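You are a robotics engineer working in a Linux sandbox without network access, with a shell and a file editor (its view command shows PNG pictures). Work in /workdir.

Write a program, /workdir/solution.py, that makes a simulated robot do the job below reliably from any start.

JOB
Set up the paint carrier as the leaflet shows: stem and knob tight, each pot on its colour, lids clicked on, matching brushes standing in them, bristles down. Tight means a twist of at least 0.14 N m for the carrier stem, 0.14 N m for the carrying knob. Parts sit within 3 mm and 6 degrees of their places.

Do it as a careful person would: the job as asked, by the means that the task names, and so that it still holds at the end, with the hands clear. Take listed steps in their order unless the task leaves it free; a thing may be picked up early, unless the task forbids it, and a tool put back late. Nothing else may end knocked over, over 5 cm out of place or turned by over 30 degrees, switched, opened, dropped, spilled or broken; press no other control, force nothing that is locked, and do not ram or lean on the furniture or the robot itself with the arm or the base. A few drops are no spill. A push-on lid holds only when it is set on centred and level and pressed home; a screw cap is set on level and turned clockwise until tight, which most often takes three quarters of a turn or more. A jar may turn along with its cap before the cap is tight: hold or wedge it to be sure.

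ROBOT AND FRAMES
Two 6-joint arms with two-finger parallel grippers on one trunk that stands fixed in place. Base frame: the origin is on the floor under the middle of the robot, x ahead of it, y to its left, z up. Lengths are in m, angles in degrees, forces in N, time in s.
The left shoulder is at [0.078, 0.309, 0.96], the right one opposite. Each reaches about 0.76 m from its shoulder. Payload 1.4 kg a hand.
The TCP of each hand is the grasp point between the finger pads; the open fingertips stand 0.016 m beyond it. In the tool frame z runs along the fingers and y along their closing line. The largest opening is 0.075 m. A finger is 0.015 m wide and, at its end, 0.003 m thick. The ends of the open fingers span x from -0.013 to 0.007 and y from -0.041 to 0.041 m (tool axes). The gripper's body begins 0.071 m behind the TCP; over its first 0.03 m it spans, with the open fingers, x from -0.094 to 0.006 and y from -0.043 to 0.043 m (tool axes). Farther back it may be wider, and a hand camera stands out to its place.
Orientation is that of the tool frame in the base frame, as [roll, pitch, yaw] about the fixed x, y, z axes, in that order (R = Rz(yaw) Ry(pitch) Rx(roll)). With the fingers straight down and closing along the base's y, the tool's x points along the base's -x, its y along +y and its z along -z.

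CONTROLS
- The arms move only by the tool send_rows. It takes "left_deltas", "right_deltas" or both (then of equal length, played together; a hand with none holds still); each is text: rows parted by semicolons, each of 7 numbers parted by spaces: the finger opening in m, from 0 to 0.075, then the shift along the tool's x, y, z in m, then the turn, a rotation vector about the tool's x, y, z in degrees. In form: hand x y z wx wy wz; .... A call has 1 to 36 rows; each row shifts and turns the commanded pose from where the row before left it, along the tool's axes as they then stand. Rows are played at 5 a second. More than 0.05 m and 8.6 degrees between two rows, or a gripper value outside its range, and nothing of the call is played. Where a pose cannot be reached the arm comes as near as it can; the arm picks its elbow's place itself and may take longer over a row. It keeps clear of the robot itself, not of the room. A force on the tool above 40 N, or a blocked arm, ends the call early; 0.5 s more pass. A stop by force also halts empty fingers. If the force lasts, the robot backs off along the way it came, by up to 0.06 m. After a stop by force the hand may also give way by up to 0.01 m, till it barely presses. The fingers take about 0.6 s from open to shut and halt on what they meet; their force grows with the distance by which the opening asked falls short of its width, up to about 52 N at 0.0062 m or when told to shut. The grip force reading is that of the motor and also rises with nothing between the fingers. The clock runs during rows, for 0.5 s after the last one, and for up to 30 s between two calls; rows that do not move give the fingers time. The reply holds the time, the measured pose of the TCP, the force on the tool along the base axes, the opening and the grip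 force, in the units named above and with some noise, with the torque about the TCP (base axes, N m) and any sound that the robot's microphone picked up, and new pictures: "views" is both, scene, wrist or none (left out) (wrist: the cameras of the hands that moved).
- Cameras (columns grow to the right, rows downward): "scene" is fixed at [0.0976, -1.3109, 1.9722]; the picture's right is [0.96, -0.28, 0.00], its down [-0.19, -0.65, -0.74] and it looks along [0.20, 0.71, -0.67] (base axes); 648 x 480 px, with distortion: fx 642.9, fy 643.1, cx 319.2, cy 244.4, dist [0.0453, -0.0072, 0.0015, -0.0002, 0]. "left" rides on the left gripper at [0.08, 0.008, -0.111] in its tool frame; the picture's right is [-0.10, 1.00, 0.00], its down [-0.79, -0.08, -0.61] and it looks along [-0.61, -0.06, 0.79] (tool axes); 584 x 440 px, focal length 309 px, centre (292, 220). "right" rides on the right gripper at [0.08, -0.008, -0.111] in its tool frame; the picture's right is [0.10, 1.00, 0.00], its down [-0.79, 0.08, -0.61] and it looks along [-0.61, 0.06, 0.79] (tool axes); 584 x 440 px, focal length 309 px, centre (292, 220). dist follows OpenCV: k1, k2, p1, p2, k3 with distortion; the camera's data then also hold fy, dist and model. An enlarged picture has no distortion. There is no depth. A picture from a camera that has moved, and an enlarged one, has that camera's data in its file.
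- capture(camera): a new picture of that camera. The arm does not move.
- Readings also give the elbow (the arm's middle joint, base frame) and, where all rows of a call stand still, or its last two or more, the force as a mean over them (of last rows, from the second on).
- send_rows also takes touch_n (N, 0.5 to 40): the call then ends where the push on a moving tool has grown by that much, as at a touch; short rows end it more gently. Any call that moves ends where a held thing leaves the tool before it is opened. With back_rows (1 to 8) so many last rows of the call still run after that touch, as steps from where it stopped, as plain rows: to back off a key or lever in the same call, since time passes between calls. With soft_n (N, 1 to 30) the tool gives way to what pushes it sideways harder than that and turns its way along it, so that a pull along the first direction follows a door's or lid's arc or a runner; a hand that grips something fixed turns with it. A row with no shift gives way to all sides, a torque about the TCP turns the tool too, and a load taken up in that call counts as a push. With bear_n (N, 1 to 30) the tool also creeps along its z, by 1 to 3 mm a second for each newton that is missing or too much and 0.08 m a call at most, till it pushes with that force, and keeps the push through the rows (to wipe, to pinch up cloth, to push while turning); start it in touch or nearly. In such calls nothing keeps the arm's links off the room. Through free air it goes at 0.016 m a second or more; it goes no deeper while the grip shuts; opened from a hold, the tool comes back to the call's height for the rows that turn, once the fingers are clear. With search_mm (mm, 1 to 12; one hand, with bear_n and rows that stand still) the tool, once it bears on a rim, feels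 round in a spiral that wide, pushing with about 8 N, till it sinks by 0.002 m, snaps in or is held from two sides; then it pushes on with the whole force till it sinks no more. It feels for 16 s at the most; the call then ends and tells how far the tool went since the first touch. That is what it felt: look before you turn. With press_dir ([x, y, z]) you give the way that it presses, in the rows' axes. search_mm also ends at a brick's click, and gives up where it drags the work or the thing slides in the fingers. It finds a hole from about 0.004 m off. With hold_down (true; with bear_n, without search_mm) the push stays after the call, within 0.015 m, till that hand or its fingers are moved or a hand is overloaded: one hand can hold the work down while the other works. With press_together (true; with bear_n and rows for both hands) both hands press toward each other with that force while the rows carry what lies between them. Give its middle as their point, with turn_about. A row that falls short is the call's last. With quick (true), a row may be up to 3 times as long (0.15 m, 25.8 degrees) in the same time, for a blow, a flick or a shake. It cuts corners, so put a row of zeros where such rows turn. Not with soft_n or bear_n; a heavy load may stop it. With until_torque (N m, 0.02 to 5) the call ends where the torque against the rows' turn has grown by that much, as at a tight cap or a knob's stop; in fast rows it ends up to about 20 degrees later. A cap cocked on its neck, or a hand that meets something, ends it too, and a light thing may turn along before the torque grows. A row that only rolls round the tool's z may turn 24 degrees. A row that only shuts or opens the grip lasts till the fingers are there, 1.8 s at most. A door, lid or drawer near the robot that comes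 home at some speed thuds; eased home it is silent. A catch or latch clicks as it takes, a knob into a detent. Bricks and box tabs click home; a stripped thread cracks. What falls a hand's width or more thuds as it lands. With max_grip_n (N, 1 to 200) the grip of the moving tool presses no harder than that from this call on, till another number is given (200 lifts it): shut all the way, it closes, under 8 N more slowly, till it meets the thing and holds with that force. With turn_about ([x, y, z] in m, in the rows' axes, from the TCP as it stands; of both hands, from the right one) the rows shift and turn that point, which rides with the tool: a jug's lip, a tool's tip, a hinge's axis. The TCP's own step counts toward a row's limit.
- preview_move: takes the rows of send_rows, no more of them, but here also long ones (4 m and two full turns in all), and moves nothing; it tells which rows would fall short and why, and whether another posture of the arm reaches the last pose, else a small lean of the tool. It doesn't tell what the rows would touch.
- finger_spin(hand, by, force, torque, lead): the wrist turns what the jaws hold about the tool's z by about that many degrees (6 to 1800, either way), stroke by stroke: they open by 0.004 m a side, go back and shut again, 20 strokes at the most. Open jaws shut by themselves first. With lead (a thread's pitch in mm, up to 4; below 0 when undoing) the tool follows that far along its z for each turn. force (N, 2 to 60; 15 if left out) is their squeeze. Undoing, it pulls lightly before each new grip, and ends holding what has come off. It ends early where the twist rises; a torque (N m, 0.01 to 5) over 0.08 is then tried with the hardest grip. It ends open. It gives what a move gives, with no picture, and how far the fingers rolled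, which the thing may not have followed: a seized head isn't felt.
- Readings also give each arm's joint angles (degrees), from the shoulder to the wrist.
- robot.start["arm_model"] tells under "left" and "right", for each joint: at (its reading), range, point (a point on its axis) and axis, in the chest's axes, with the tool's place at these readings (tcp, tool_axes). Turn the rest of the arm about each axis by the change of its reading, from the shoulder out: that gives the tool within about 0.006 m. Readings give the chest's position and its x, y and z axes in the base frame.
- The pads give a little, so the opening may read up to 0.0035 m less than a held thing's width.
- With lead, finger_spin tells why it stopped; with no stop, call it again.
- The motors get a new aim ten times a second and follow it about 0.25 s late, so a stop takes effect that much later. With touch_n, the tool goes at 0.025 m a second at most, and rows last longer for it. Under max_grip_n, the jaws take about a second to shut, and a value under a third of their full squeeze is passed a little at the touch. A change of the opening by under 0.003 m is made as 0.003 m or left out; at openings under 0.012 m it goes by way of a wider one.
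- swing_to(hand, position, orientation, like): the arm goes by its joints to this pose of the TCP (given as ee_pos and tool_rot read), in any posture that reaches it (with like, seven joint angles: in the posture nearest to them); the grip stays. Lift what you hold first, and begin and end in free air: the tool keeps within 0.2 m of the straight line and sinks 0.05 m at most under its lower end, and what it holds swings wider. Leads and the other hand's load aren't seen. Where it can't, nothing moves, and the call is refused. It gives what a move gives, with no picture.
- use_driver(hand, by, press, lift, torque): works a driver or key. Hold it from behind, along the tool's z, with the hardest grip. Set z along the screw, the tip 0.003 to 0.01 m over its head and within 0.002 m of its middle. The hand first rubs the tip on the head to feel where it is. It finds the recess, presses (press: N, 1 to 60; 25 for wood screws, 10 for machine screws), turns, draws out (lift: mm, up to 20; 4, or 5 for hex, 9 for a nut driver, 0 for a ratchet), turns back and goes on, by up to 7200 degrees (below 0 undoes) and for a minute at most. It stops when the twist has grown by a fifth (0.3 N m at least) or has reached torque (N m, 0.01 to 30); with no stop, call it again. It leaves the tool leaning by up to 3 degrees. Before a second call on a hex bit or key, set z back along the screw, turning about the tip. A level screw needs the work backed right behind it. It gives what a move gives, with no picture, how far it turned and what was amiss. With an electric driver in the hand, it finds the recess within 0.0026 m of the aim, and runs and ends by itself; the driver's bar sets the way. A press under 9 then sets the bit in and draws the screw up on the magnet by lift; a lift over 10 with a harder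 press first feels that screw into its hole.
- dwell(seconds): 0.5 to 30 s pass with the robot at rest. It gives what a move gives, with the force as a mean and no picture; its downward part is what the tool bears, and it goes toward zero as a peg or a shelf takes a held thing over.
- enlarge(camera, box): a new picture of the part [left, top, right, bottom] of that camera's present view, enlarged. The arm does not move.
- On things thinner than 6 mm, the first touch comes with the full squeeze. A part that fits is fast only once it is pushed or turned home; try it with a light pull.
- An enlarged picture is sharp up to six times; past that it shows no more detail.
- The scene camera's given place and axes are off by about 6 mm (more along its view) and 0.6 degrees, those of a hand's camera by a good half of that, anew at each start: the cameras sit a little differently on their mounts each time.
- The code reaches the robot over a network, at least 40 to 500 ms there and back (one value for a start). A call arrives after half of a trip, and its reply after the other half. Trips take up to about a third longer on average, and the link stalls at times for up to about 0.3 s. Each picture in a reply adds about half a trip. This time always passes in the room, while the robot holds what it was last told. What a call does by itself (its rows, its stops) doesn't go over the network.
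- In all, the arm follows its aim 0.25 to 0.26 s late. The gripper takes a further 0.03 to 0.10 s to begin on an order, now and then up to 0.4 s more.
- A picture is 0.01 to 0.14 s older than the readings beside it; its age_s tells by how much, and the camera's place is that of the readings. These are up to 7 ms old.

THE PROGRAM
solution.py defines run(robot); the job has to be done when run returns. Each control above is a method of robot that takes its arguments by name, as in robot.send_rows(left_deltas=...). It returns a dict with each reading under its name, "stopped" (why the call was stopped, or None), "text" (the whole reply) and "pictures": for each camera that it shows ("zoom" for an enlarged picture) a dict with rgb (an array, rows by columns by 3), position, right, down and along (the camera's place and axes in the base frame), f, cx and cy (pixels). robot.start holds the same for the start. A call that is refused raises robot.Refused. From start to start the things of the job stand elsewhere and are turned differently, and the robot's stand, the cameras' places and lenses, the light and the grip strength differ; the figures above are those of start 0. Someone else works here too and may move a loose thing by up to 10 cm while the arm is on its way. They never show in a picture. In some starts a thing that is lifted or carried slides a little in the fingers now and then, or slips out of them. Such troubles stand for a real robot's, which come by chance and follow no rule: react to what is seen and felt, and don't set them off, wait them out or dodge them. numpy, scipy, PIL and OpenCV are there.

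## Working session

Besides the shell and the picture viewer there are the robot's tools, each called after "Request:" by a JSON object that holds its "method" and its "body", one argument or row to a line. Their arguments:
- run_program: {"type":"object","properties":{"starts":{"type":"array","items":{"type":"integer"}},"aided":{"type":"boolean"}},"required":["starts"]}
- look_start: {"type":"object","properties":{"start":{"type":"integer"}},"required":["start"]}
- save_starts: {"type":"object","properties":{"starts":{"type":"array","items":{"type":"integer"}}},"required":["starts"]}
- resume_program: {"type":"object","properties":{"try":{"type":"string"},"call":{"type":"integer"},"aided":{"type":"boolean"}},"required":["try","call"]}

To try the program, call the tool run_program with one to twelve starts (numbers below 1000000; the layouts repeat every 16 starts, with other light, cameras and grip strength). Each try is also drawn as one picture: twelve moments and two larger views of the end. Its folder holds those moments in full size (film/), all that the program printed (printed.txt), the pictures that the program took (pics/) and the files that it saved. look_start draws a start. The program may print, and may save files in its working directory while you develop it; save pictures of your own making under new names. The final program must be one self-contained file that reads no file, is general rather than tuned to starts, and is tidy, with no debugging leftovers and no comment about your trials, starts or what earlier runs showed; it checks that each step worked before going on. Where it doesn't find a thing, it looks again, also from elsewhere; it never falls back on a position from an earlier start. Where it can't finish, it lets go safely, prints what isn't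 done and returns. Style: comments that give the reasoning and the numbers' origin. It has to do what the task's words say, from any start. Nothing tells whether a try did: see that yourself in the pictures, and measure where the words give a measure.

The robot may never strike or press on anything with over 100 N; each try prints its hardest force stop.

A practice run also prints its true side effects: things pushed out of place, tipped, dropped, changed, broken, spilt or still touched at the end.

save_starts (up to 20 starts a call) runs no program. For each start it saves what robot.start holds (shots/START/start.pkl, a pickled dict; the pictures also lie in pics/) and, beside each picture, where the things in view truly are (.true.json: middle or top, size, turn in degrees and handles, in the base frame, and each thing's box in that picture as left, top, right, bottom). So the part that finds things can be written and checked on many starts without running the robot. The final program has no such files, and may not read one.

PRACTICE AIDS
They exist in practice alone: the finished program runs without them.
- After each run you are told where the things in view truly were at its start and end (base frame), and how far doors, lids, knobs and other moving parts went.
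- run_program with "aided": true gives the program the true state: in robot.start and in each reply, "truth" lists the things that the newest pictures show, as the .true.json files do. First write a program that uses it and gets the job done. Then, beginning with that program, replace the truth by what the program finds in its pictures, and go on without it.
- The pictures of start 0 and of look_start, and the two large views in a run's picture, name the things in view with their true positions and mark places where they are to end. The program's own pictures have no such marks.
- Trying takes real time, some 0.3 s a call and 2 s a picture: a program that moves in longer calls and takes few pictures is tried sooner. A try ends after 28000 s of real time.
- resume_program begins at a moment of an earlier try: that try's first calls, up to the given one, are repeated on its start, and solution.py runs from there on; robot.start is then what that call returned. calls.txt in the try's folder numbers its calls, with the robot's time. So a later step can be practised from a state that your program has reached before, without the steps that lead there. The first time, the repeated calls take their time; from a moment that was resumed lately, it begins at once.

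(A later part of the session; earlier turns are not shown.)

```bash
cd /workdir; cat dev/src/30*.py dev/src/35*.py
```

```text
# ======================================================================================
# What is where.  The arms' readings are off by millimetres and degrees, so one Kalman
# filter holds both the errors of the two arms and the places of the parts, and every
# picture refines both.  Its frame is the base frame, lifted so that the table is z = 0.
# ======================================================================================

USUAL_TABLE_HEIGHT = 0.74       # first guess only: the filter measures the height
SIGHT = 0.5                     # farther off, a brush is under 7 pixels wide

# The unknowns of one arm: joint zeros, sag (per N m, joints 2 to 5), scale of the gear
# play, twist of the arm's foot, twist of the camera on its mount, and a leftover twist
# of the tool that is drawn anew for each picture.  Means and spreads come from fitting
# this model to views of the carrier base, widened to cover the errors in the data sheet.
ZERO, SAG, PLAY, FOOT, MOUNT, LEFTOVER = (slice(a, b) for a, b in
                                          ((0, 6), (6, 10), (10, 11), (11, 17), (17, 23), (23, 29)))
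ARM_MEAN = np.r_[np.zeros(6), np.array([0.04, -0.03, 0.28, 0.1]) * DEG, 1.0, np.zeros(18)]
ARM_SPREAD = np.r_[np.array([0.4, 0.4, 0.4, 2.5, 2.5, 2.5, 0.03, 0.05, 0.15, 0.4]) * DEG, 0.25,
                   [0.6 * DEG] * 3, [9 * MM] * 3, [0.25 * DEG] * 3, [2.2 * MM] * 3,
                   [0.15 * DEG] * 3, [0.7 * MM] * 3]
PLAY_BY_TRAVEL = np.array([0.12, 0.04, 0.0, 0.01, 0.055, 0.04]) * DEG
PLAY_BY_WEIGHT = np.array([0.0, 0.0, 0.0, 0.15, 0.12, 0.0]) * DEG


def level_spread(xy, z=0.0, yaw=0.0, tilt=0.0):
    """Covariance of a twist from standard deviations."""
    return np.diag(np.square([tilt, tilt, yaw, xy, xy, z]))


def into_axes(pose, spread):
    """A twist's covariance, from outer axes into those of the pose."""
    both = block_diag(pose[:3, :3], pose[:3, :3])
    return both.T @ spread @ both


class World:
    def __init__(self):
        self.base, self.stem, self.knob = Part("base", WOOD), Part("stem", WOOD), Part("knob", ORANGE)
        self.pots = [Part("pot", paint) for paint in PAINTS]
        self.lids = [Part("lid", WHITE) for _ in PAINTS]
        self.brushes = [Part("brush", paint) for paint in PAINTS]
        self.parts = [self.base, self.stem, self.knob] + self.pots + self.lids + self.brushes
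        self.sought = [self.base]
        self.arms, self.ground = [], Ground()
        # The bar that carries the two arms; the leaflet and the brush rests join it once seen.
        self.fixtures = [Box(shift([0.0, 0.0, 0.105]), [0.32, 0.92, 0.07])]
        size = len(ARM_MEAN)
        self.slot = {side: slice(i * size, (i + 1) * size) for i, side in enumerate(SIDES)}
        self.slot.update({part: slice(2 * size + 6 * i, 2 * size + 6 * i + 6)
                          for i, part in enumerate(self.parts)})
        self.errors = {side: ARM_MEAN.copy() for side in SIDES}
        self.spread = np.diag(np.r_[ARM_SPREAD, ARM_SPREAD, np.zeros(6 * len(self.parts))] ** 2)
        heights = [FOOT.stop - 1, size + FOOT.stop - 1]
        self.spread[np.ix_(heights, heights)] += 0.02 ** 2

    # ---- the parts -------------------------------------------------------------------

    def fitted(self):
        return [part for part in self.parts if part.state == "fitted"]

    def members(self, part):
        """What moves as one with this part."""
        riders = self.fitted() if part is self.base else []
        return [(part, np.eye(4))] + [(rider, rider.pose) for rider in riders]

    def pose_of(self, part):
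        return self.base.pose @ part.pose if part.state == "fitted" else part.pose

    def solids(self, without=(), frame=np.eye(4)):
        """All parts that are not in a hand.  A lost part counts where it was last seen."""
        return [solid for part in self.parts
                if part.pose is not None and part.state != "held" and part not in without
                for solid in part.solids(inverse(frame) @ self.pose_of(part))]

    def loosen(self, part, xy, yaw):
        """Note that a part may have been pushed about."""
        self.spread[self.slot[part], self.slot[part]] += level_spread(xy, yaw=yaw)

    def put(self, part, pose, spread):
        """Start afresh on a loose part."""
        slot = self.slot[part]
        self.spread[slot, :] = self.spread[:, slot] = 0.0
        self.spread[slot, slot] = spread
        part.state, part.pose, part.misses = "loose", pose, 0

    # ---- the filter ------------------------------------------------------------------

    def begin_picture(self, arm):
        """Forget the last picture's leftover twist, and let the arm's model drift a little,
        as it fits only locally."""
        slot = self.slot[arm.side]
        fresh = slice(slot.start + LEFTOVER.start, slot.stop)
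        self.spread[fresh, :] = self.spread[:, fresh] = 0.0
        self.errors[arm.side][LEFTOVER] = 0.0
        drift = np.zeros(len(ARM_MEAN))
        drift[FOOT], drift[LEFTOVER] = [0.01 * DEG] * 3 + [0.08 * MM] * 3, ARM_SPREAD[LEFTOVER]
        self.spread[slot, slot] += np.diag(drift ** 2)

    def sensitivity(self, arm, part):
        """How the part's pose in the camera changes with each unknown of the filter."""
        errors, step = self.errors[arm.side], 1e-5
        camera = arm.camera()
        moves = difference(arm.camera(errors + step * np.eye(len(errors))), camera).T / step
        out = np.zeros((6, len(self.spread)))
        out[:, self.slot[arm.side]] = -lever(place_of(part.pose) - place_of(camera)) @ moves
        out[:, self.slot[part]] = np.eye(6)
        return block_diag(camera[:3, :3], camera[:3, :3]).T @ out

    def absorb(self, arm, part, match):
        """Kalman update with a fitted outline.  False, and no change, if it is too surprising."""
        strength, directions = np.linalg.eigh(match.information)
        root = np.sqrt(np.maximum(strength, 1.0))
        rows = root[:, None] * directions.T
        surprise = (directions.T @ match.gradient / root
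                    - rows @ difference(inverse(arm.camera()) @ part.pose, match.pose))
        # Errors that all edge points share: 0.2 px of blur on the size gives the one in depth.
        sight = place_of(match.pose)
        depth = sight * (0.002 + 0.2 * length(sight) / (arm.focal * max(part.radius, 0.02)))
        shared = block_diag(np.eye(3) * ((0.2 if part is self.base else 1.0) * DEG) ** 2,
                            np.eye(3) * (0.0012 * length(sight)) ** 2 + np.outer(depth, depth))
        link = rows @ self.sensitivity(arm, part)
        expected = inverse(link @ self.spread @ link.T + rows @ shared @ rows.T + np.eye(6))
        if surprise @ expected @ surprise > 30:
            return False
        gain = self.spread @ link.T @ expected
        change = gain @ surprise
        self.spread -= gain @ link @ self.spread
        self.spread = (self.spread + self.spread.T) / 2
        for side in SIDES:
            self.errors[side] += change[self.slot[side]]
        for other in self.parts:
            if other.state == "loose":
                other.pose = nudge(other.pose, change[self.slot[other]])
        return True

    # ---- pictures --------------------------------------------------------------------

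    def outline(self, arm, members):
        """The outline of these parts, with all that may stand between them and this camera."""
        camera, own = arm.camera(), [part for part, _ in members]
        in_the_way = self.solids(own, camera) + [other.body(camera) for other in self.arms if other is not arm]
        if arm.holding is not None:
            in_the_way += arm.holding.solids(arm.holding.pose)
        return Outline(members, in_the_way)

    def observe(self, arm, pictures):
        """Take in the pictures from one camera pose.  Gives the parts that they confirm."""
        self.begin_picture(arm)
        eye = place_of(arm.camera())
        loose = sorted((part for part in self.parts if part.state == "loose"),
                       key=lambda part: length(place_of(part.pose) - eye) - part.radius)
        seen = [arm.holding] if arm.holding is not None and self.check_load(arm, pictures) else []
        seen += [part for part in loose if self.track(arm, pictures, part)]
        return seen + [part for part in self.sought if part not in seen
                       and (part.state == "lost" or part.state == "loose" and part.misses)
                       and self.discover(arm, pictures[0], part)]

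    @staticmethod
    def check_load(arm, pictures):
        """Measure how the held part lies in the fingers.  Between two flat pads it can slide
        along them and swivel about the closing line, and hardly move otherwise."""
        part = arm.holding
        outline = Outline([(part, np.eye(4))], [], held=True)
        matches = []
        for slide, swivel in ((1.5 * MM, 1.5 * DEG), (6 * MM, 8 * DEG)):
            spread = np.diag(np.square([0.7 * DEG, swivel, 0.7 * DEG, slide, 1.5 * MM, slide]))
            match = outline.fit(pictures, part.pose, into_axes(arm.mount(), spread))
            if match and match.support > max([0.5] + [earlier.support + 0.05 for earlier in matches]):
                matches.append(match)
                if match.support > 0.85:
                    break
        if matches:
            part.pose = matches[-1].pose
        return bool(matches)

    def track(self, arm, pictures, part):
        """Measure a loose part where it is expected; count a miss if it is not there."""
        camera = arm.camera()
        guess = inverse(camera) @ part.pose
        outline = self.outline(arm, self.members(part))
        points, _, _, shown = outline.points(pictures[0], guess)
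        least_points, least_share = (60, 0.15) if part is self.base else (16, 0.45)
        if len(points) < least_points or shown < least_share or length(place_of(guess)) - part.radius > SIGHT:
            return False
        link = self.sensitivity(arm, part)
        spread = 2 * link @ self.spread @ link.T + level_spread(1.5 * MM, 1.5 * MM, 1.5 * DEG, 1.5 * DEG)
        match = outline.fit(pictures, guess, spread)
        if match and match.support > 0.55:
            for _ in range(2):
                if self.absorb(arm, part, match):
                    part.misses = 0
                    return True
                self.loosen(part, 0.01, 10 * DEG)
        part.misses += 1
        return False

    def discover(self, arm, picture, part):
        """Search the whole picture for a part."""
        camera = arm.camera()
        outline = self.outline(arm, self.members(part))
        blind = np.sqrt(np.diag(self.spread)[self.slot[arm.side]][FOOT][-1])
        spread = into_axes(camera, level_spread(0.004 + 0.15 * part.radius, 0.002 + blind, 6 * DEG,
                                                1.5 * DEG + 2 * blind))
        slid = sorted((outline.slide(picture, inverse(camera) @ pose, spread)
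                       for pose in self.guesses(camera, picture, part)), key=lambda item: -item[0])
        matches = [outline.fit([picture], pose, spread) for agreement, pose in slid[:3] if agreement > 0.25]
        matches = [match for match in matches if match and self.convincing(outline, picture, part, match)
                   and self.vacant(part, camera @ match.pose)]
        if not matches:
            return False
        match = max(matches, key=lambda match: match.support)
        before = part.state, part.pose, part.misses, self.spread.copy()
        self.put(part, resting(part, camera @ match.pose),
                 level_spread(0.03, 0.0 if part is self.base else 0.003, 20 * DEG))
        if self.absorb(arm, part, match):
            return True
        part.state, part.pose, part.misses, self.spread = before
        return False

    @staticmethod
    def convincing(outline, picture, part, match):
        points, _, colour, shown = outline.points(picture, match.pose)
        if part.kind == "base":
            return match.support > 0.65 and shown > 0.3 and len(set(colour) & set(PAINTS)) >= 2
        return match.support > 0.72 and shown > 0.65 and len(points) >= 16

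    def others(self, part):
        """The solids that a sighting of this part must not be explained by."""
        return self.fixtures + self.solids([other for other in self.parts if other.state == "lost"]
                                           + [member for member, _ in self.members(part)])

    def vacant(self, part, pose):
        middle = part.middle(pose)[None]
        return all(solid.distance(middle)[0] > min(part.radius, part.height / 2) / 2 for solid in self.others(part))

    def guesses(self, camera, picture, part):
        """Resting poses that could explain the patches of the part's colour."""
        known = self.others(part)
        eye = place_of(camera)
        for pixels in patches(picture, part):
            rays = picture.rays(pixels) @ camera[:3, :3].T
            if rays[:, 2].max() > -0.1:
                continue
            middle = {"base": BASE_TOP, "brush": 0.014}.get(part.kind, part.height / 2 + 0.003)
            points = eye + rays * ((middle - eye[2]) / rays[:, 2:])
            centre = np.median(points, axis=0)
            area = len(pixels) * (apply(inverse(camera), centre[None])[0, 2] / picture.f) ** 2
            if not (0.3 < area / (2 * part.radius * max(part.height, part.radius)) < 5
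                    and centre[0] > 0.1 and length(centre - eye) - part.radius < SIGHT):
                continue
            if part is not self.base and any(solid.hides(eye, centre[None])[0] for solid in known):
                continue
            if part is self.base:
                yield from shift(centre - middle * UP) @ turn("z", np.arange(0, 360, 12) * DEG)
            elif part.kind == "brush":
                along = heading(np.linalg.svd(points - centre, full_matrices=False)[2][0])
                for yaw in (along, along + np.pi):
                    yield shift(centre) @ turn("z", yaw) @ turn("y", np.pi / 2) @ shift(-0.085 * UP)
            else:
                yield shift(centre - part.height / 2 * UP)


def patches(picture, part):
    """Pixels of each connected patch that could be this part."""
    mask = ((picture.label == part.colour) & (picture.free > 0)).astype(np.uint8)
    mask = cv2.morphologyEx(mask, cv2.MORPH_OPEN, np.ones((3, 3), np.uint8))
    count, index, stats, _ = cv2.connectedComponentsWithStats(mask, connectivity=4)
    for i in range(1, count):
        if stats[i, cv2.CC_STAT_AREA] > 80:
            yield np.argwhere(index == i)[:, ::-1]


def resting(part, pose):
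    """The nearest pose in which the part rests on the table or on a tray."""
    if part.kind == "brush":
        pose = aligned(pose, unit(pose[:3, 2] * [1, 1, 0]))
        pose[2, 3] = 0.016
    else:
        pose = aligned(pose, UP)
        pose[2, 3] = 0.0 if part.kind == "base" else 0.003
    return pose


class Ground:
    """A map of the table top in 5 mm cells: bare table, tray floors and tray rims."""

    CELL, CORNER, SHAPE = 0.005, np.array([0.05, -0.85]), (180, 340)

    def __init__(self):
        index = np.indices(self.SHAPE).reshape(2, -1).T
        self.points = np.c_[self.CORNER + self.CELL * index, np.full(len(index), TRAY_FLOOR)]
        self.votes = np.zeros(len(index))               # for tray, less those against
        self.heights = np.full(self.SHAPE, TRAY_RIM)    # unmapped ground may be a rim
        self.even = np.zeros(self.SHAPE)                # radius of level ground round each cell

    def cell(self, points):
        index = np.rint((points[..., :2] - self.CORNER) / self.CELL).astype(int)
        return tuple(np.moveaxis(np.clip(index, 0, np.array(self.SHAPE) - 1), -1, 0))

    def height(self, points):
        return self.heights[self.cell(points)]

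    def add(self, picture, camera, solids):
        """Count the colour of each cell that the picture shows from nearby."""
        seen = apply(inverse(camera), self.points)
        pixels = picture.project(seen)
        keep = np.flatnonzero((seen[:, 2] > 0.05) & (length(seen) < 0.55) & (picture.at(picture.free, pixels) > 0))
        for solid in solids:
            keep = keep[~solid.hides(place_of(camera), self.points[keep])]
        label = picture.at(picture.label, pixels[keep])
        self.votes[keep] += 1.0 * (label == TRAY) - 1.0 * (label == WHITE)

    def finish(self, footprints):
        """Draw the map.  footprints are points on the parts' feet: a tray is a patch of its
        colour that reaches to some, and since the table is convex, all between is on it."""
        under = self.cell(footprints)
        mask = cv2.morphologyEx((self.votes > 0).reshape(self.SHAPE).astype(np.uint8), cv2.MORPH_OPEN,
                                np.ones((5, 5), np.uint8))
        count, patch = cv2.connectedComponents(cv2.dilate(mask, np.ones((5, 5), np.uint8)))
        support = [np.transpose(under)[:, ::-1]]
        self.heights[:] = 0.0
        for number in set(patch[under]) - {0}:
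            cells = np.argwhere((patch == number) & (mask > 0))[:, ::-1]
            if len(cells) * self.CELL ** 2 > 0.02:
                support.append(np.rint(cv2.boxPoints(cv2.minAreaRect(cells))).astype(np.int32))
                cv2.fillConvexPoly(self.heights, support[-1], TRAY_FLOOR)
                cv2.polylines(self.heights, support[-1:], True, TRAY_RIM, 3)
        level = np.zeros(self.SHAPE, np.uint8)
        cv2.fillConvexPoly(level, cv2.convexHull(np.vstack(support).astype(np.int32)), 1)
        level[self.heights == TRAY_RIM] = 0
        self.even = self.CELL * cv2.distanceTransform(level, cv2.DIST_L2, 5)


def printed_points(views):
    """Points of the room, by crossing the sight lines of features that two views share."""
    sift, sights = cv2.SIFT_create(contrastThreshold=0.02), []
    for picture, camera in views:
        grey = np.clip(255 * picture.rgb.mean(axis=2), 0, 255).astype(np.uint8)
        features, looks = sift.detectAndCompute(grey, picture.free)
        if len(features) > 1:
            rays = unit(picture.rays([feature.pt for feature in features])) @ camera[:3, :3].T
            sights.append((place_of(camera), rays, looks))
    points = []
    for (eye, rays, looks), (other_eye, other_rays, other_looks) in itertools.combinations(sights, 2):
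        for best, second in cv2.BFMatcher().knnMatch(looks, other_looks, k=2):
            ray, other_ray = rays[best.queryIdx], other_rays[best.trainIdx]
            if best.distance < 0.75 * second.distance and ray @ other_ray < np.cos(6 * DEG):
                far, other_far = np.linalg.lstsq(np.c_[ray, -other_ray], other_eye - eye, rcond=None)[0]
                if min(far, other_far) > 0.18 and length(eye + far * ray - other_eye - other_far * other_ray) < 0.004:
                    points.append(eye + far * ray)
    return np.reshape(points, (-1, 3))


def sheet_through(points):
    """The leaflet as a box round the steep plane that holds most of the points, or None."""
    if len(points) < 20:
        return None
    trios = points[np.random.default_rng(0).integers(len(points), size=(400, 3))]
    normals = unit(np.cross(trios[:, 1] - trios[:, 0], trios[:, 2] - trios[:, 0]))
    near = np.abs(np.sum((points - trios[:, :1]) * normals[:, None], axis=2)) < 0.008
    points = points[near[np.argmax(near.sum(axis=1) * (length(normals[:, :2]) > 0.5))]]
    points = points[np.sum(length(points[:, None] - points) < 0.04, axis=1) > 4]
    if len(points) < 15:
        return None
    normal = np.linalg.svd(points - points.mean(axis=0), full_matrices=False)[2][2]
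    level = unit(np.cross(UP, normal))
    pose = np.eye(4)
    pose[:3, :3] = np.c_[level, np.cross(normal, level), normal]
    own = points @ pose[:3, :3]
    # The print stops up to 0.025 m short of the sheet's edge.
    return Box(pose @ shift((own.min(axis=0) + own.max(axis=0)) / 2), np.ptp(own, axis=0) + [0.05, 0.05, 0])
```

```bash
cd /workdir; cat dev/src/40*.py dev/src/50*.py
```

```text
# ======================================================================================
# One arm: its readings, its true pose as the filter has it, its moves and its pictures.
# ======================================================================================

MOST_ROWS = 36
# Paces as (shift, turn) a row; the control allows 0.05 m and 8.6 degrees.
BRISK, STEADY, SLOW = (0.03, 6.5 * DEG), (0.01, 5 * DEG), (0.003, 3 * DEG)
STIFFNESS = 3500.0      # N/m: how the push grows as the command goes on past a touch


class Setback(Exception):
    """A step did not work out; the message says what was seen or felt."""


class Arm:
    def __init__(self, robot, side, world):
        self.robot, self.side, self.sign, self.world = robot, side, SIDES[side], world
        self.holding = None
        self.slack = np.zeros(6)        # side of the gear play that each joint rests on, -1 to 1
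        self.take_readings(robot.start)
        self.aim = self.read            # the commanded joint angles
        self.grip = WIDE_OPEN           # the commanded opening
        shot = robot.start["pictures"][side]
        self.focal = shot["f"]
        self.nominal_mount = inverse(forward(self.sign, self.read)) @ camera_pose(shot)

    def take_readings(self, reply):
        pose = shift(reply[self.side + "_ee_pos"])
        pose[:3, :3] = Rotation.from_euler("xyz", reply[self.side + "_tool_rot"], degrees=True).as_matrix()
        self.read = joints_for(self.sign, pose)
        self.weight = weight_torques(self.sign, self.read)
        self.opening = reply[self.side + "_opening"]
        self.force = np.array(reply.get(self.side + "_mean force", reply[self.side + "_contact_force"]))
        self.torque = np.array(reply[self.side + "_torque"])

    # ---- from readings to the truth; errors may be a stack of the filter's unknowns -------

    def joint_errors(self, errors):
        out = errors[..., ZERO] + errors[..., PLAY] * (PLAY_BY_WEIGHT * np.tanh(self.weight / 0.1)
                                                       - PLAY_BY_TRAVEL * self.slack)
        out[..., 1:5] += errors[..., SAG] * self.weight[1:5]
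        return out

    def foot(self, errors):
        """Carries the base frame of this arm's readings into the world."""
        at = shoulder(self.sign)
        return nudge(shift(at - USUAL_TABLE_HEIGHT * UP), errors[..., FOOT]) @ shift(-at)

    def pose_at(self, joints, errors=None):
        """The tool's true pose when the joints read like this."""
        errors = self.world.errors[self.side] if errors is None else errors
        pose = self.foot(errors) @ forward(self.sign, joints + self.joint_errors(errors))
        return pose @ nudge(np.eye(4), errors[..., LEFTOVER])

    def joints_at(self, pose):
        """What the joints read when the tool truly is at this pose."""
        errors = self.world.errors[self.side]
        own = inverse(self.foot(errors)) @ pose @ inverse(nudge(np.eye(4), errors[LEFTOVER]))
        return joints_for(self.sign, own) - self.joint_errors(errors)

    def tool(self):
        return self.pose_at(self.read)

    def mount(self, errors=None):
        errors = self.world.errors[self.side] if errors is None else errors
        return nudge(self.nominal_mount, errors[..., MOUNT])

    def camera(self, errors=None):
        return self.pose_at(self.read, errors) @ self.mount(errors)

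    def load_pose(self):
        return self.camera() @ self.holding.pose

    def tool_for(self, load_pose):
        """The tool's pose that puts the held part at this pose."""
        return load_pose @ inverse(self.mount() @ self.holding.pose)

    def links(self, joints):
        centres, radii = link_balls(self.sign, joints)
        return apply(self.foot(self.world.errors[self.side]), centres), radii

    def body(self, frame=np.eye(4)):
        """The whole arm as a rough solid, for the other arm to keep away from."""
        centres, radii = self.links(self.read)
        hand = apply(self.tool(), np.array([[-0.01, 0, -0.02], [-0.045, 0, -0.09], [0.05, 0, -0.12]]))
        return Balls(apply(inverse(frame), np.r_[centres, hand]), np.r_[radii, 0.06, 0.08, 0.06] + 0.01)

    # ---- moves -----------------------------------------------------------------------

    def play(self, path=(), rest=0, **options):
        """Command these joint angles, one a row, then rest for some rows.  Gives the reply."""
        path = [self.aim, *path]
        path += path[-1:] * rest
        for first in range(0, len(path) - 1, MOST_ROWS):
            reply = self.send(np.array(path[first:first + MOST_ROWS + 1]), options)
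            if reply["stopped"]:
                break
        return reply

    def send(self, path, options):
        poses = forward(self.sign, path)
        steps = difference(inverse(poses[:-1]) @ poses[1:], np.eye(4))
        rows = "; ".join(" ".join(f"{value:.6f}" for value in (self.grip, *step[3:], *step[:3] / DEG))
                         for step in steps)
        before = self.read
        reply = self.robot.send_rows(**{self.side + "_deltas": rows}, **options)
        for arm in self.world.arms:
            arm.take_readings(reply)
        for step in np.diff(path, axis=0) + (self.read - before - path[-1] + path[0]) / len(steps):
            self.slack = np.clip(self.slack + step / PLAY_BY_TRAVEL.max(), -1, 1)
        self.aim = path[-1]
        fell_short = any("out of reach" in key for key in reply)
        if fell_short or reply["stopped"] or "search_mm" in options:
            self.aim = self.read
        elif "bear_n" in options:
            # The robot has crept down by itself; the push tells how deep the command now lies.
            sunk = poses[-1, 2, 3] - forward(self.sign, self.read)[2, 3] + self.force[2] / STIFFNESS
            self.aim = joints_for(self.sign, raised(poses[-1], -sunk))
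        if fell_short:
            raise Setback(f"the {self.side} arm could not reach a pose")
        if reply["stopped"] and not {"touch_n", "until_torque", "search_mm"} & set(options):
            raise Setback(f"a move was stopped: {reply['stopped']}")
        return reply

    def follow(self, path, pace, rest=0, **options):
        """Command a dense path of joint angles at a pace, with a gentle start and end."""
        steps = difference(forward(self.sign, path[1:]), forward(self.sign, path[:-1]))
        effort = np.max([length(steps[:, 3:]) / pace[0], length(steps[:, :3]) / pace[1],
                         np.abs(np.diff(path, axis=0)).max(axis=1) / (1.5 * pace[1])], axis=0)
        along = np.r_[0, np.cumsum(effort + 1e-9)]
        count = np.arange(int(np.ceil(min(along[-1] + 2, 3 * along[-1]))))
        stations = np.cumsum(np.minimum(np.minimum(count, count[::-1]) + 1, 3))
        stations = stations * along[-1] / stations[-1]
        rows = np.column_stack([np.interp(stations, along, column) for column in path.T])
        return self.play(rows, rest, **options)

    def glide(self, goal, pace=STEADY, rest=0, **options):
        """Take the command to a pose on a straight line."""
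        start = self.pose_at(self.aim)
        path = self.joints_at(nudge(start, np.linspace(0, 1, 12)[:, None] * difference(goal, start)))
        if joint_room(path).min() < min(joint_room(self.aim), 0) - 0.1 * DEG:
            raise Setback(f"a straight move lies outside the {self.side} arm's range")
        return self.follow(path, pace, rest, **options)

    def correct(self, goal, pace=STEADY, rest=0, **options):
        """Move the command by what the tool still lacks to a pose, which takes out the trailing."""
        return self.glide(nudge(self.pose_at(self.aim), difference(goal, self.tool())), pace, rest, **options)

    def settle(self, goal, within):
        """Correct till the tool is this near to a pose sideways, and twice that in height.
        The soft joints overshoot a small step, so each step is 0.6 of what is lacking."""
        for _ in range(6):
            lack = difference(goal, self.tool())
            if max(length(lack[3:5]), abs(lack[5]) / 2) < within and length(lack[:3]) < 1 * DEG:
                break
            if length(lack[3:]) > 0.005 or length(lack[:3]) > 3 * DEG:
                self.correct(goal, rest=1)
            else:
                self.play([self.joints_at(nudge(self.pose_at(self.aim), 0.6 * lack))], rest=2)

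    def set_fingers(self, opening, **options):
        self.grip = float(np.clip(opening, 0, WIDE_OPEN))
        self.play(rest=1, **options)

    # ---- pictures --------------------------------------------------------------------

    def pictures(self, close_up=None):
        """A picture, and an enlarged one of the part of it that shows the points close_up."""
        shots = [self.robot.capture(camera=self.side)["pictures"][self.side]]
        self.read = joints_for(self.sign, camera_pose(shots[0]) @ inverse(self.nominal_mount))
        settings = white_level(shots[0]["rgb"]), inverse(self.mount()), self.opening
        whole = Picture(shots[0], *settings)
        if close_up is not None:
            pixels = whole.project(apply(inverse(self.camera()), close_up))
            size = np.array(whole.label.shape[::-1])
            low, high = np.clip([pixels.min(axis=0) - 14, pixels.max(axis=0) + 14], 0, size).astype(int)
            if 0.05 < ((high - low) / size).min() and ((high - low) / size).max() < 0.7:
                reply = self.robot.enlarge(camera=self.side, box=[*low.tolist(), *high.tolist()])
                return [whole, Picture(reply["pictures"]["zoom"], *settings)]
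        return [whole]

    def look(self, close_up=None):
        """Take pictures and learn from them.  Gives the parts that they confirm."""
        self.latest = self.pictures(close_up)
        return self.world.observe(self, self.latest)


def camera_pose(shot):
    pose = shift(shot["position"])
    pose[:3, :3] = Rotation.from_matrix(np.c_[shot["right"], shot["down"], shot["along"]]).as_matrix()
    return pose


# ======================================================================================
# Ways through the room.
# ======================================================================================

SAFE_GAP = 0.02         # in travel the tool trails its command and cuts corners by up to 0.01 m
JOINT_SPARE = 4 * DEG   # kept free at each joint's end, for corrections
NEARLY_SHUT = 0.015     # the fingers hide least of the picture like this
RELAXED = np.array([5, 95, 60]) * DEG   # joints 2 to 4 with the hand high and away from the shoulder


class Obstacles:
    """All that one arm has to keep clear of, as things stand."""

    def __init__(self, arm, without=()):
        self.arm = arm
        self.solids = arm.world.solids(without) + arm.world.fixtures
        self.solids += [other.body() for other in arm.world.arms if other is not arm and other not in without]

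    def gaps(self, joints, opening, loaded=False):
        """For each row of joint angles: the least gap to anything, and apart from that, the
        gap between the ground and the fingertips or their load."""
        arm = self.arm
        balls = hand_balls(arm.sign, opening)
        if loaded and arm.holding is not None:
            balls = np.r_[balls, arm.holding.balls(arm.mount() @ arm.holding.pose)]
        hand = apply(arm.pose_at(joints), balls[:, :3])
        links, link_radii = arm.links(joints)
        centres, radii = np.concatenate([hand, links], axis=1), np.r_[balls[:, 3], link_radii]
        ground, tips = centres[..., 2] - radii - arm.world.ground.height(centres), radii < 0.004
        gaps = [solid.distance(centres) - radii for solid in self.solids] + [ground[:, ~tips]]
        # The robot stops a hand that comes near its own shoulder or the mast between the arms.
        gaps += [length((hand - shoulder(arm.sign))[..., :2]) - balls[:, 3] - 0.06, hand[..., 0] - 0.06]
        return np.min([gap.min(axis=1) for gap in gaps], axis=0), ground[:, tips].min(axis=1)


def ladder(arm, joints):
    """Postures that rise from this one by a centimetre each, drawn in where the reach ends."""
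    pose = arm.pose_at(joints)
    inward = unit((shoulder(arm.sign) - place_of(pose)) * [1, 1, 0])
    rungs, drawn = [joints], 0.0
    while len(rungs) < 21 and drawn < 0.01 * len(rungs):
        rung = arm.joints_at(shift(0.01 * len(rungs) * UP + drawn * inward) @ pose)
        if joint_room(rung) > min(JOINT_SPARE, joint_room(joints)) - 0.5 * DEG:
            rungs.append(rung)
        else:
            drawn += 0.002
    return np.array(rungs)


def route(arm, goal, opening):
    """A dense path to these joint angles: straight up, across in joint space, straight down.
    The lowest clear one is taken; where there is none, the crossing bows toward a relaxed arm."""
    obstacles = Obstacles(arm)
    ladders = [ladder(arm, arm.aim), ladder(arm, goal)]
    rung_gaps = [np.minimum(*obstacles.gaps(rungs, opening, loaded=True)) for rungs in ladders]
    best, best_lack = None, np.inf
    choices = itertools.product(*([n for n in (0, 2, 4, 7, 10, 13, 16, 20) if n < len(rungs) - 1]
                                  + [len(rungs) - 1] for rungs in ladders))
    for bow, (up, down) in itertools.product((0.0, 0.4, 0.8), sorted(choices, key=length)):
        ends = np.array([ladders[0][up], ladders[1][down]])
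        detour = bow * np.r_[0, RELAXED - ends.mean(axis=0)[1:4], 0, 0]
        share = np.linspace(0, 1, 2 + int(np.max(np.ptp(ends, axis=0) + 3 * np.abs(detour)) / (2 * DEG)))
        across = ends[0] + np.outer(share, ends[1] - ends[0]) + np.outer(np.sin(np.pi * share), detour)
        # Close to its ends, a way cannot be clearer than they are.
        spots = place_of(arm.pose_at(across))
        lack, wanted = 0.0, SAFE_GAP
        for gaps, count, spot in zip(rung_gaps, (up, down), spots[[0, -1]]):
            lack = max(lack, min(0.7 * gaps[0] - 0.001, gaps[0], SAFE_GAP) - gaps[:count + 1].min())
            wanted = np.minimum(wanted, max(0.8 * gaps[0], 0.004) + 0.25 * length(spots - spot))
        gaps = np.minimum(*obstacles.gaps(across, opening, loaded=True))
        lack = max(lack, np.max(wanted - gaps))
        if lack < best_lack and lack < SAFE_GAP / 2 and gaps.min() > 0.002:
            best, best_lack = np.r_[ladders[0][:up], across, ladders[1][:down][::-1]], lack
            if lack <= 0:
                break
    return best


def travel(arm, goal, opening=None):
    """Go to a tool pose through free air; empty fingers go to the opening on the way."""
    joints = arm.joints_at(goal)
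    path = route(arm, joints, max(arm.opening, opening or 0)) if joint_room(joints) > 0 else None
    if path is None:
        raise Setback(f"no clear way for the {arm.side} arm")
    if opening is not None:
        arm.grip = opening
    arm.follow(path, BRISK)


def rest_pose(arm):
    """Beside its own shoulder and 0.25 m over the table: clear of the work and the other arm."""
    return tool_pose([0.24, 0.50 * arm.sign, 0.25], 45 * DEG * arm.sign, 10 * DEG)


def park(arm):
    if length(place_of(arm.tool()) - place_of(rest_pose(arm))) > 0.05:
        travel(arm, rest_pose(arm))


def take_over(arm):
    """Only one arm at a time is out over the table."""
    for other in arm.world.arms:
        if other is not arm:
            park(other)


def viewpoints(arm, spot, lowest):
    """Tool poses that show a spot in the free upper part of the picture, the most natural
    first.  The fingertips stay higher than lowest."""
    grid = np.array(list(itertools.product((0.24, 0.3, 0.37, 0.45), range(-75, 76, 25),
                                           range(-30, 46, 15), (-25, 0, 25))))
    distance, (yaw, lean, roll) = grid[:, 0], grid[:, 1:].T * DEG
    sight = unit(np.array([-0.33, 0.0, 0.94]))
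    poses = (shift(spot) @ turn("z", heading(spot - shoulder(arm.sign)) + yaw) @ turn("x", roll)
             @ turn("y", np.pi - lean) @ shift(-distance[:, None] * sight - place_of(arm.mount())))
    order = np.argsort(4 * np.abs(distance - 0.3) + np.abs(yaw) + np.abs(lean) + 2 * np.abs(roll))
    poses = poses[order][joint_room(arm.joints_at(poses[order])) > 2 * JOINT_SPARE]
    if len(poses) == 0:
        return poses
    things, ground = Obstacles(arm).gaps(arm.joints_at(poses), NEARLY_SHUT)
    return poses[(things > 1.5 * SAFE_GAP) & (ground > lowest)]
```

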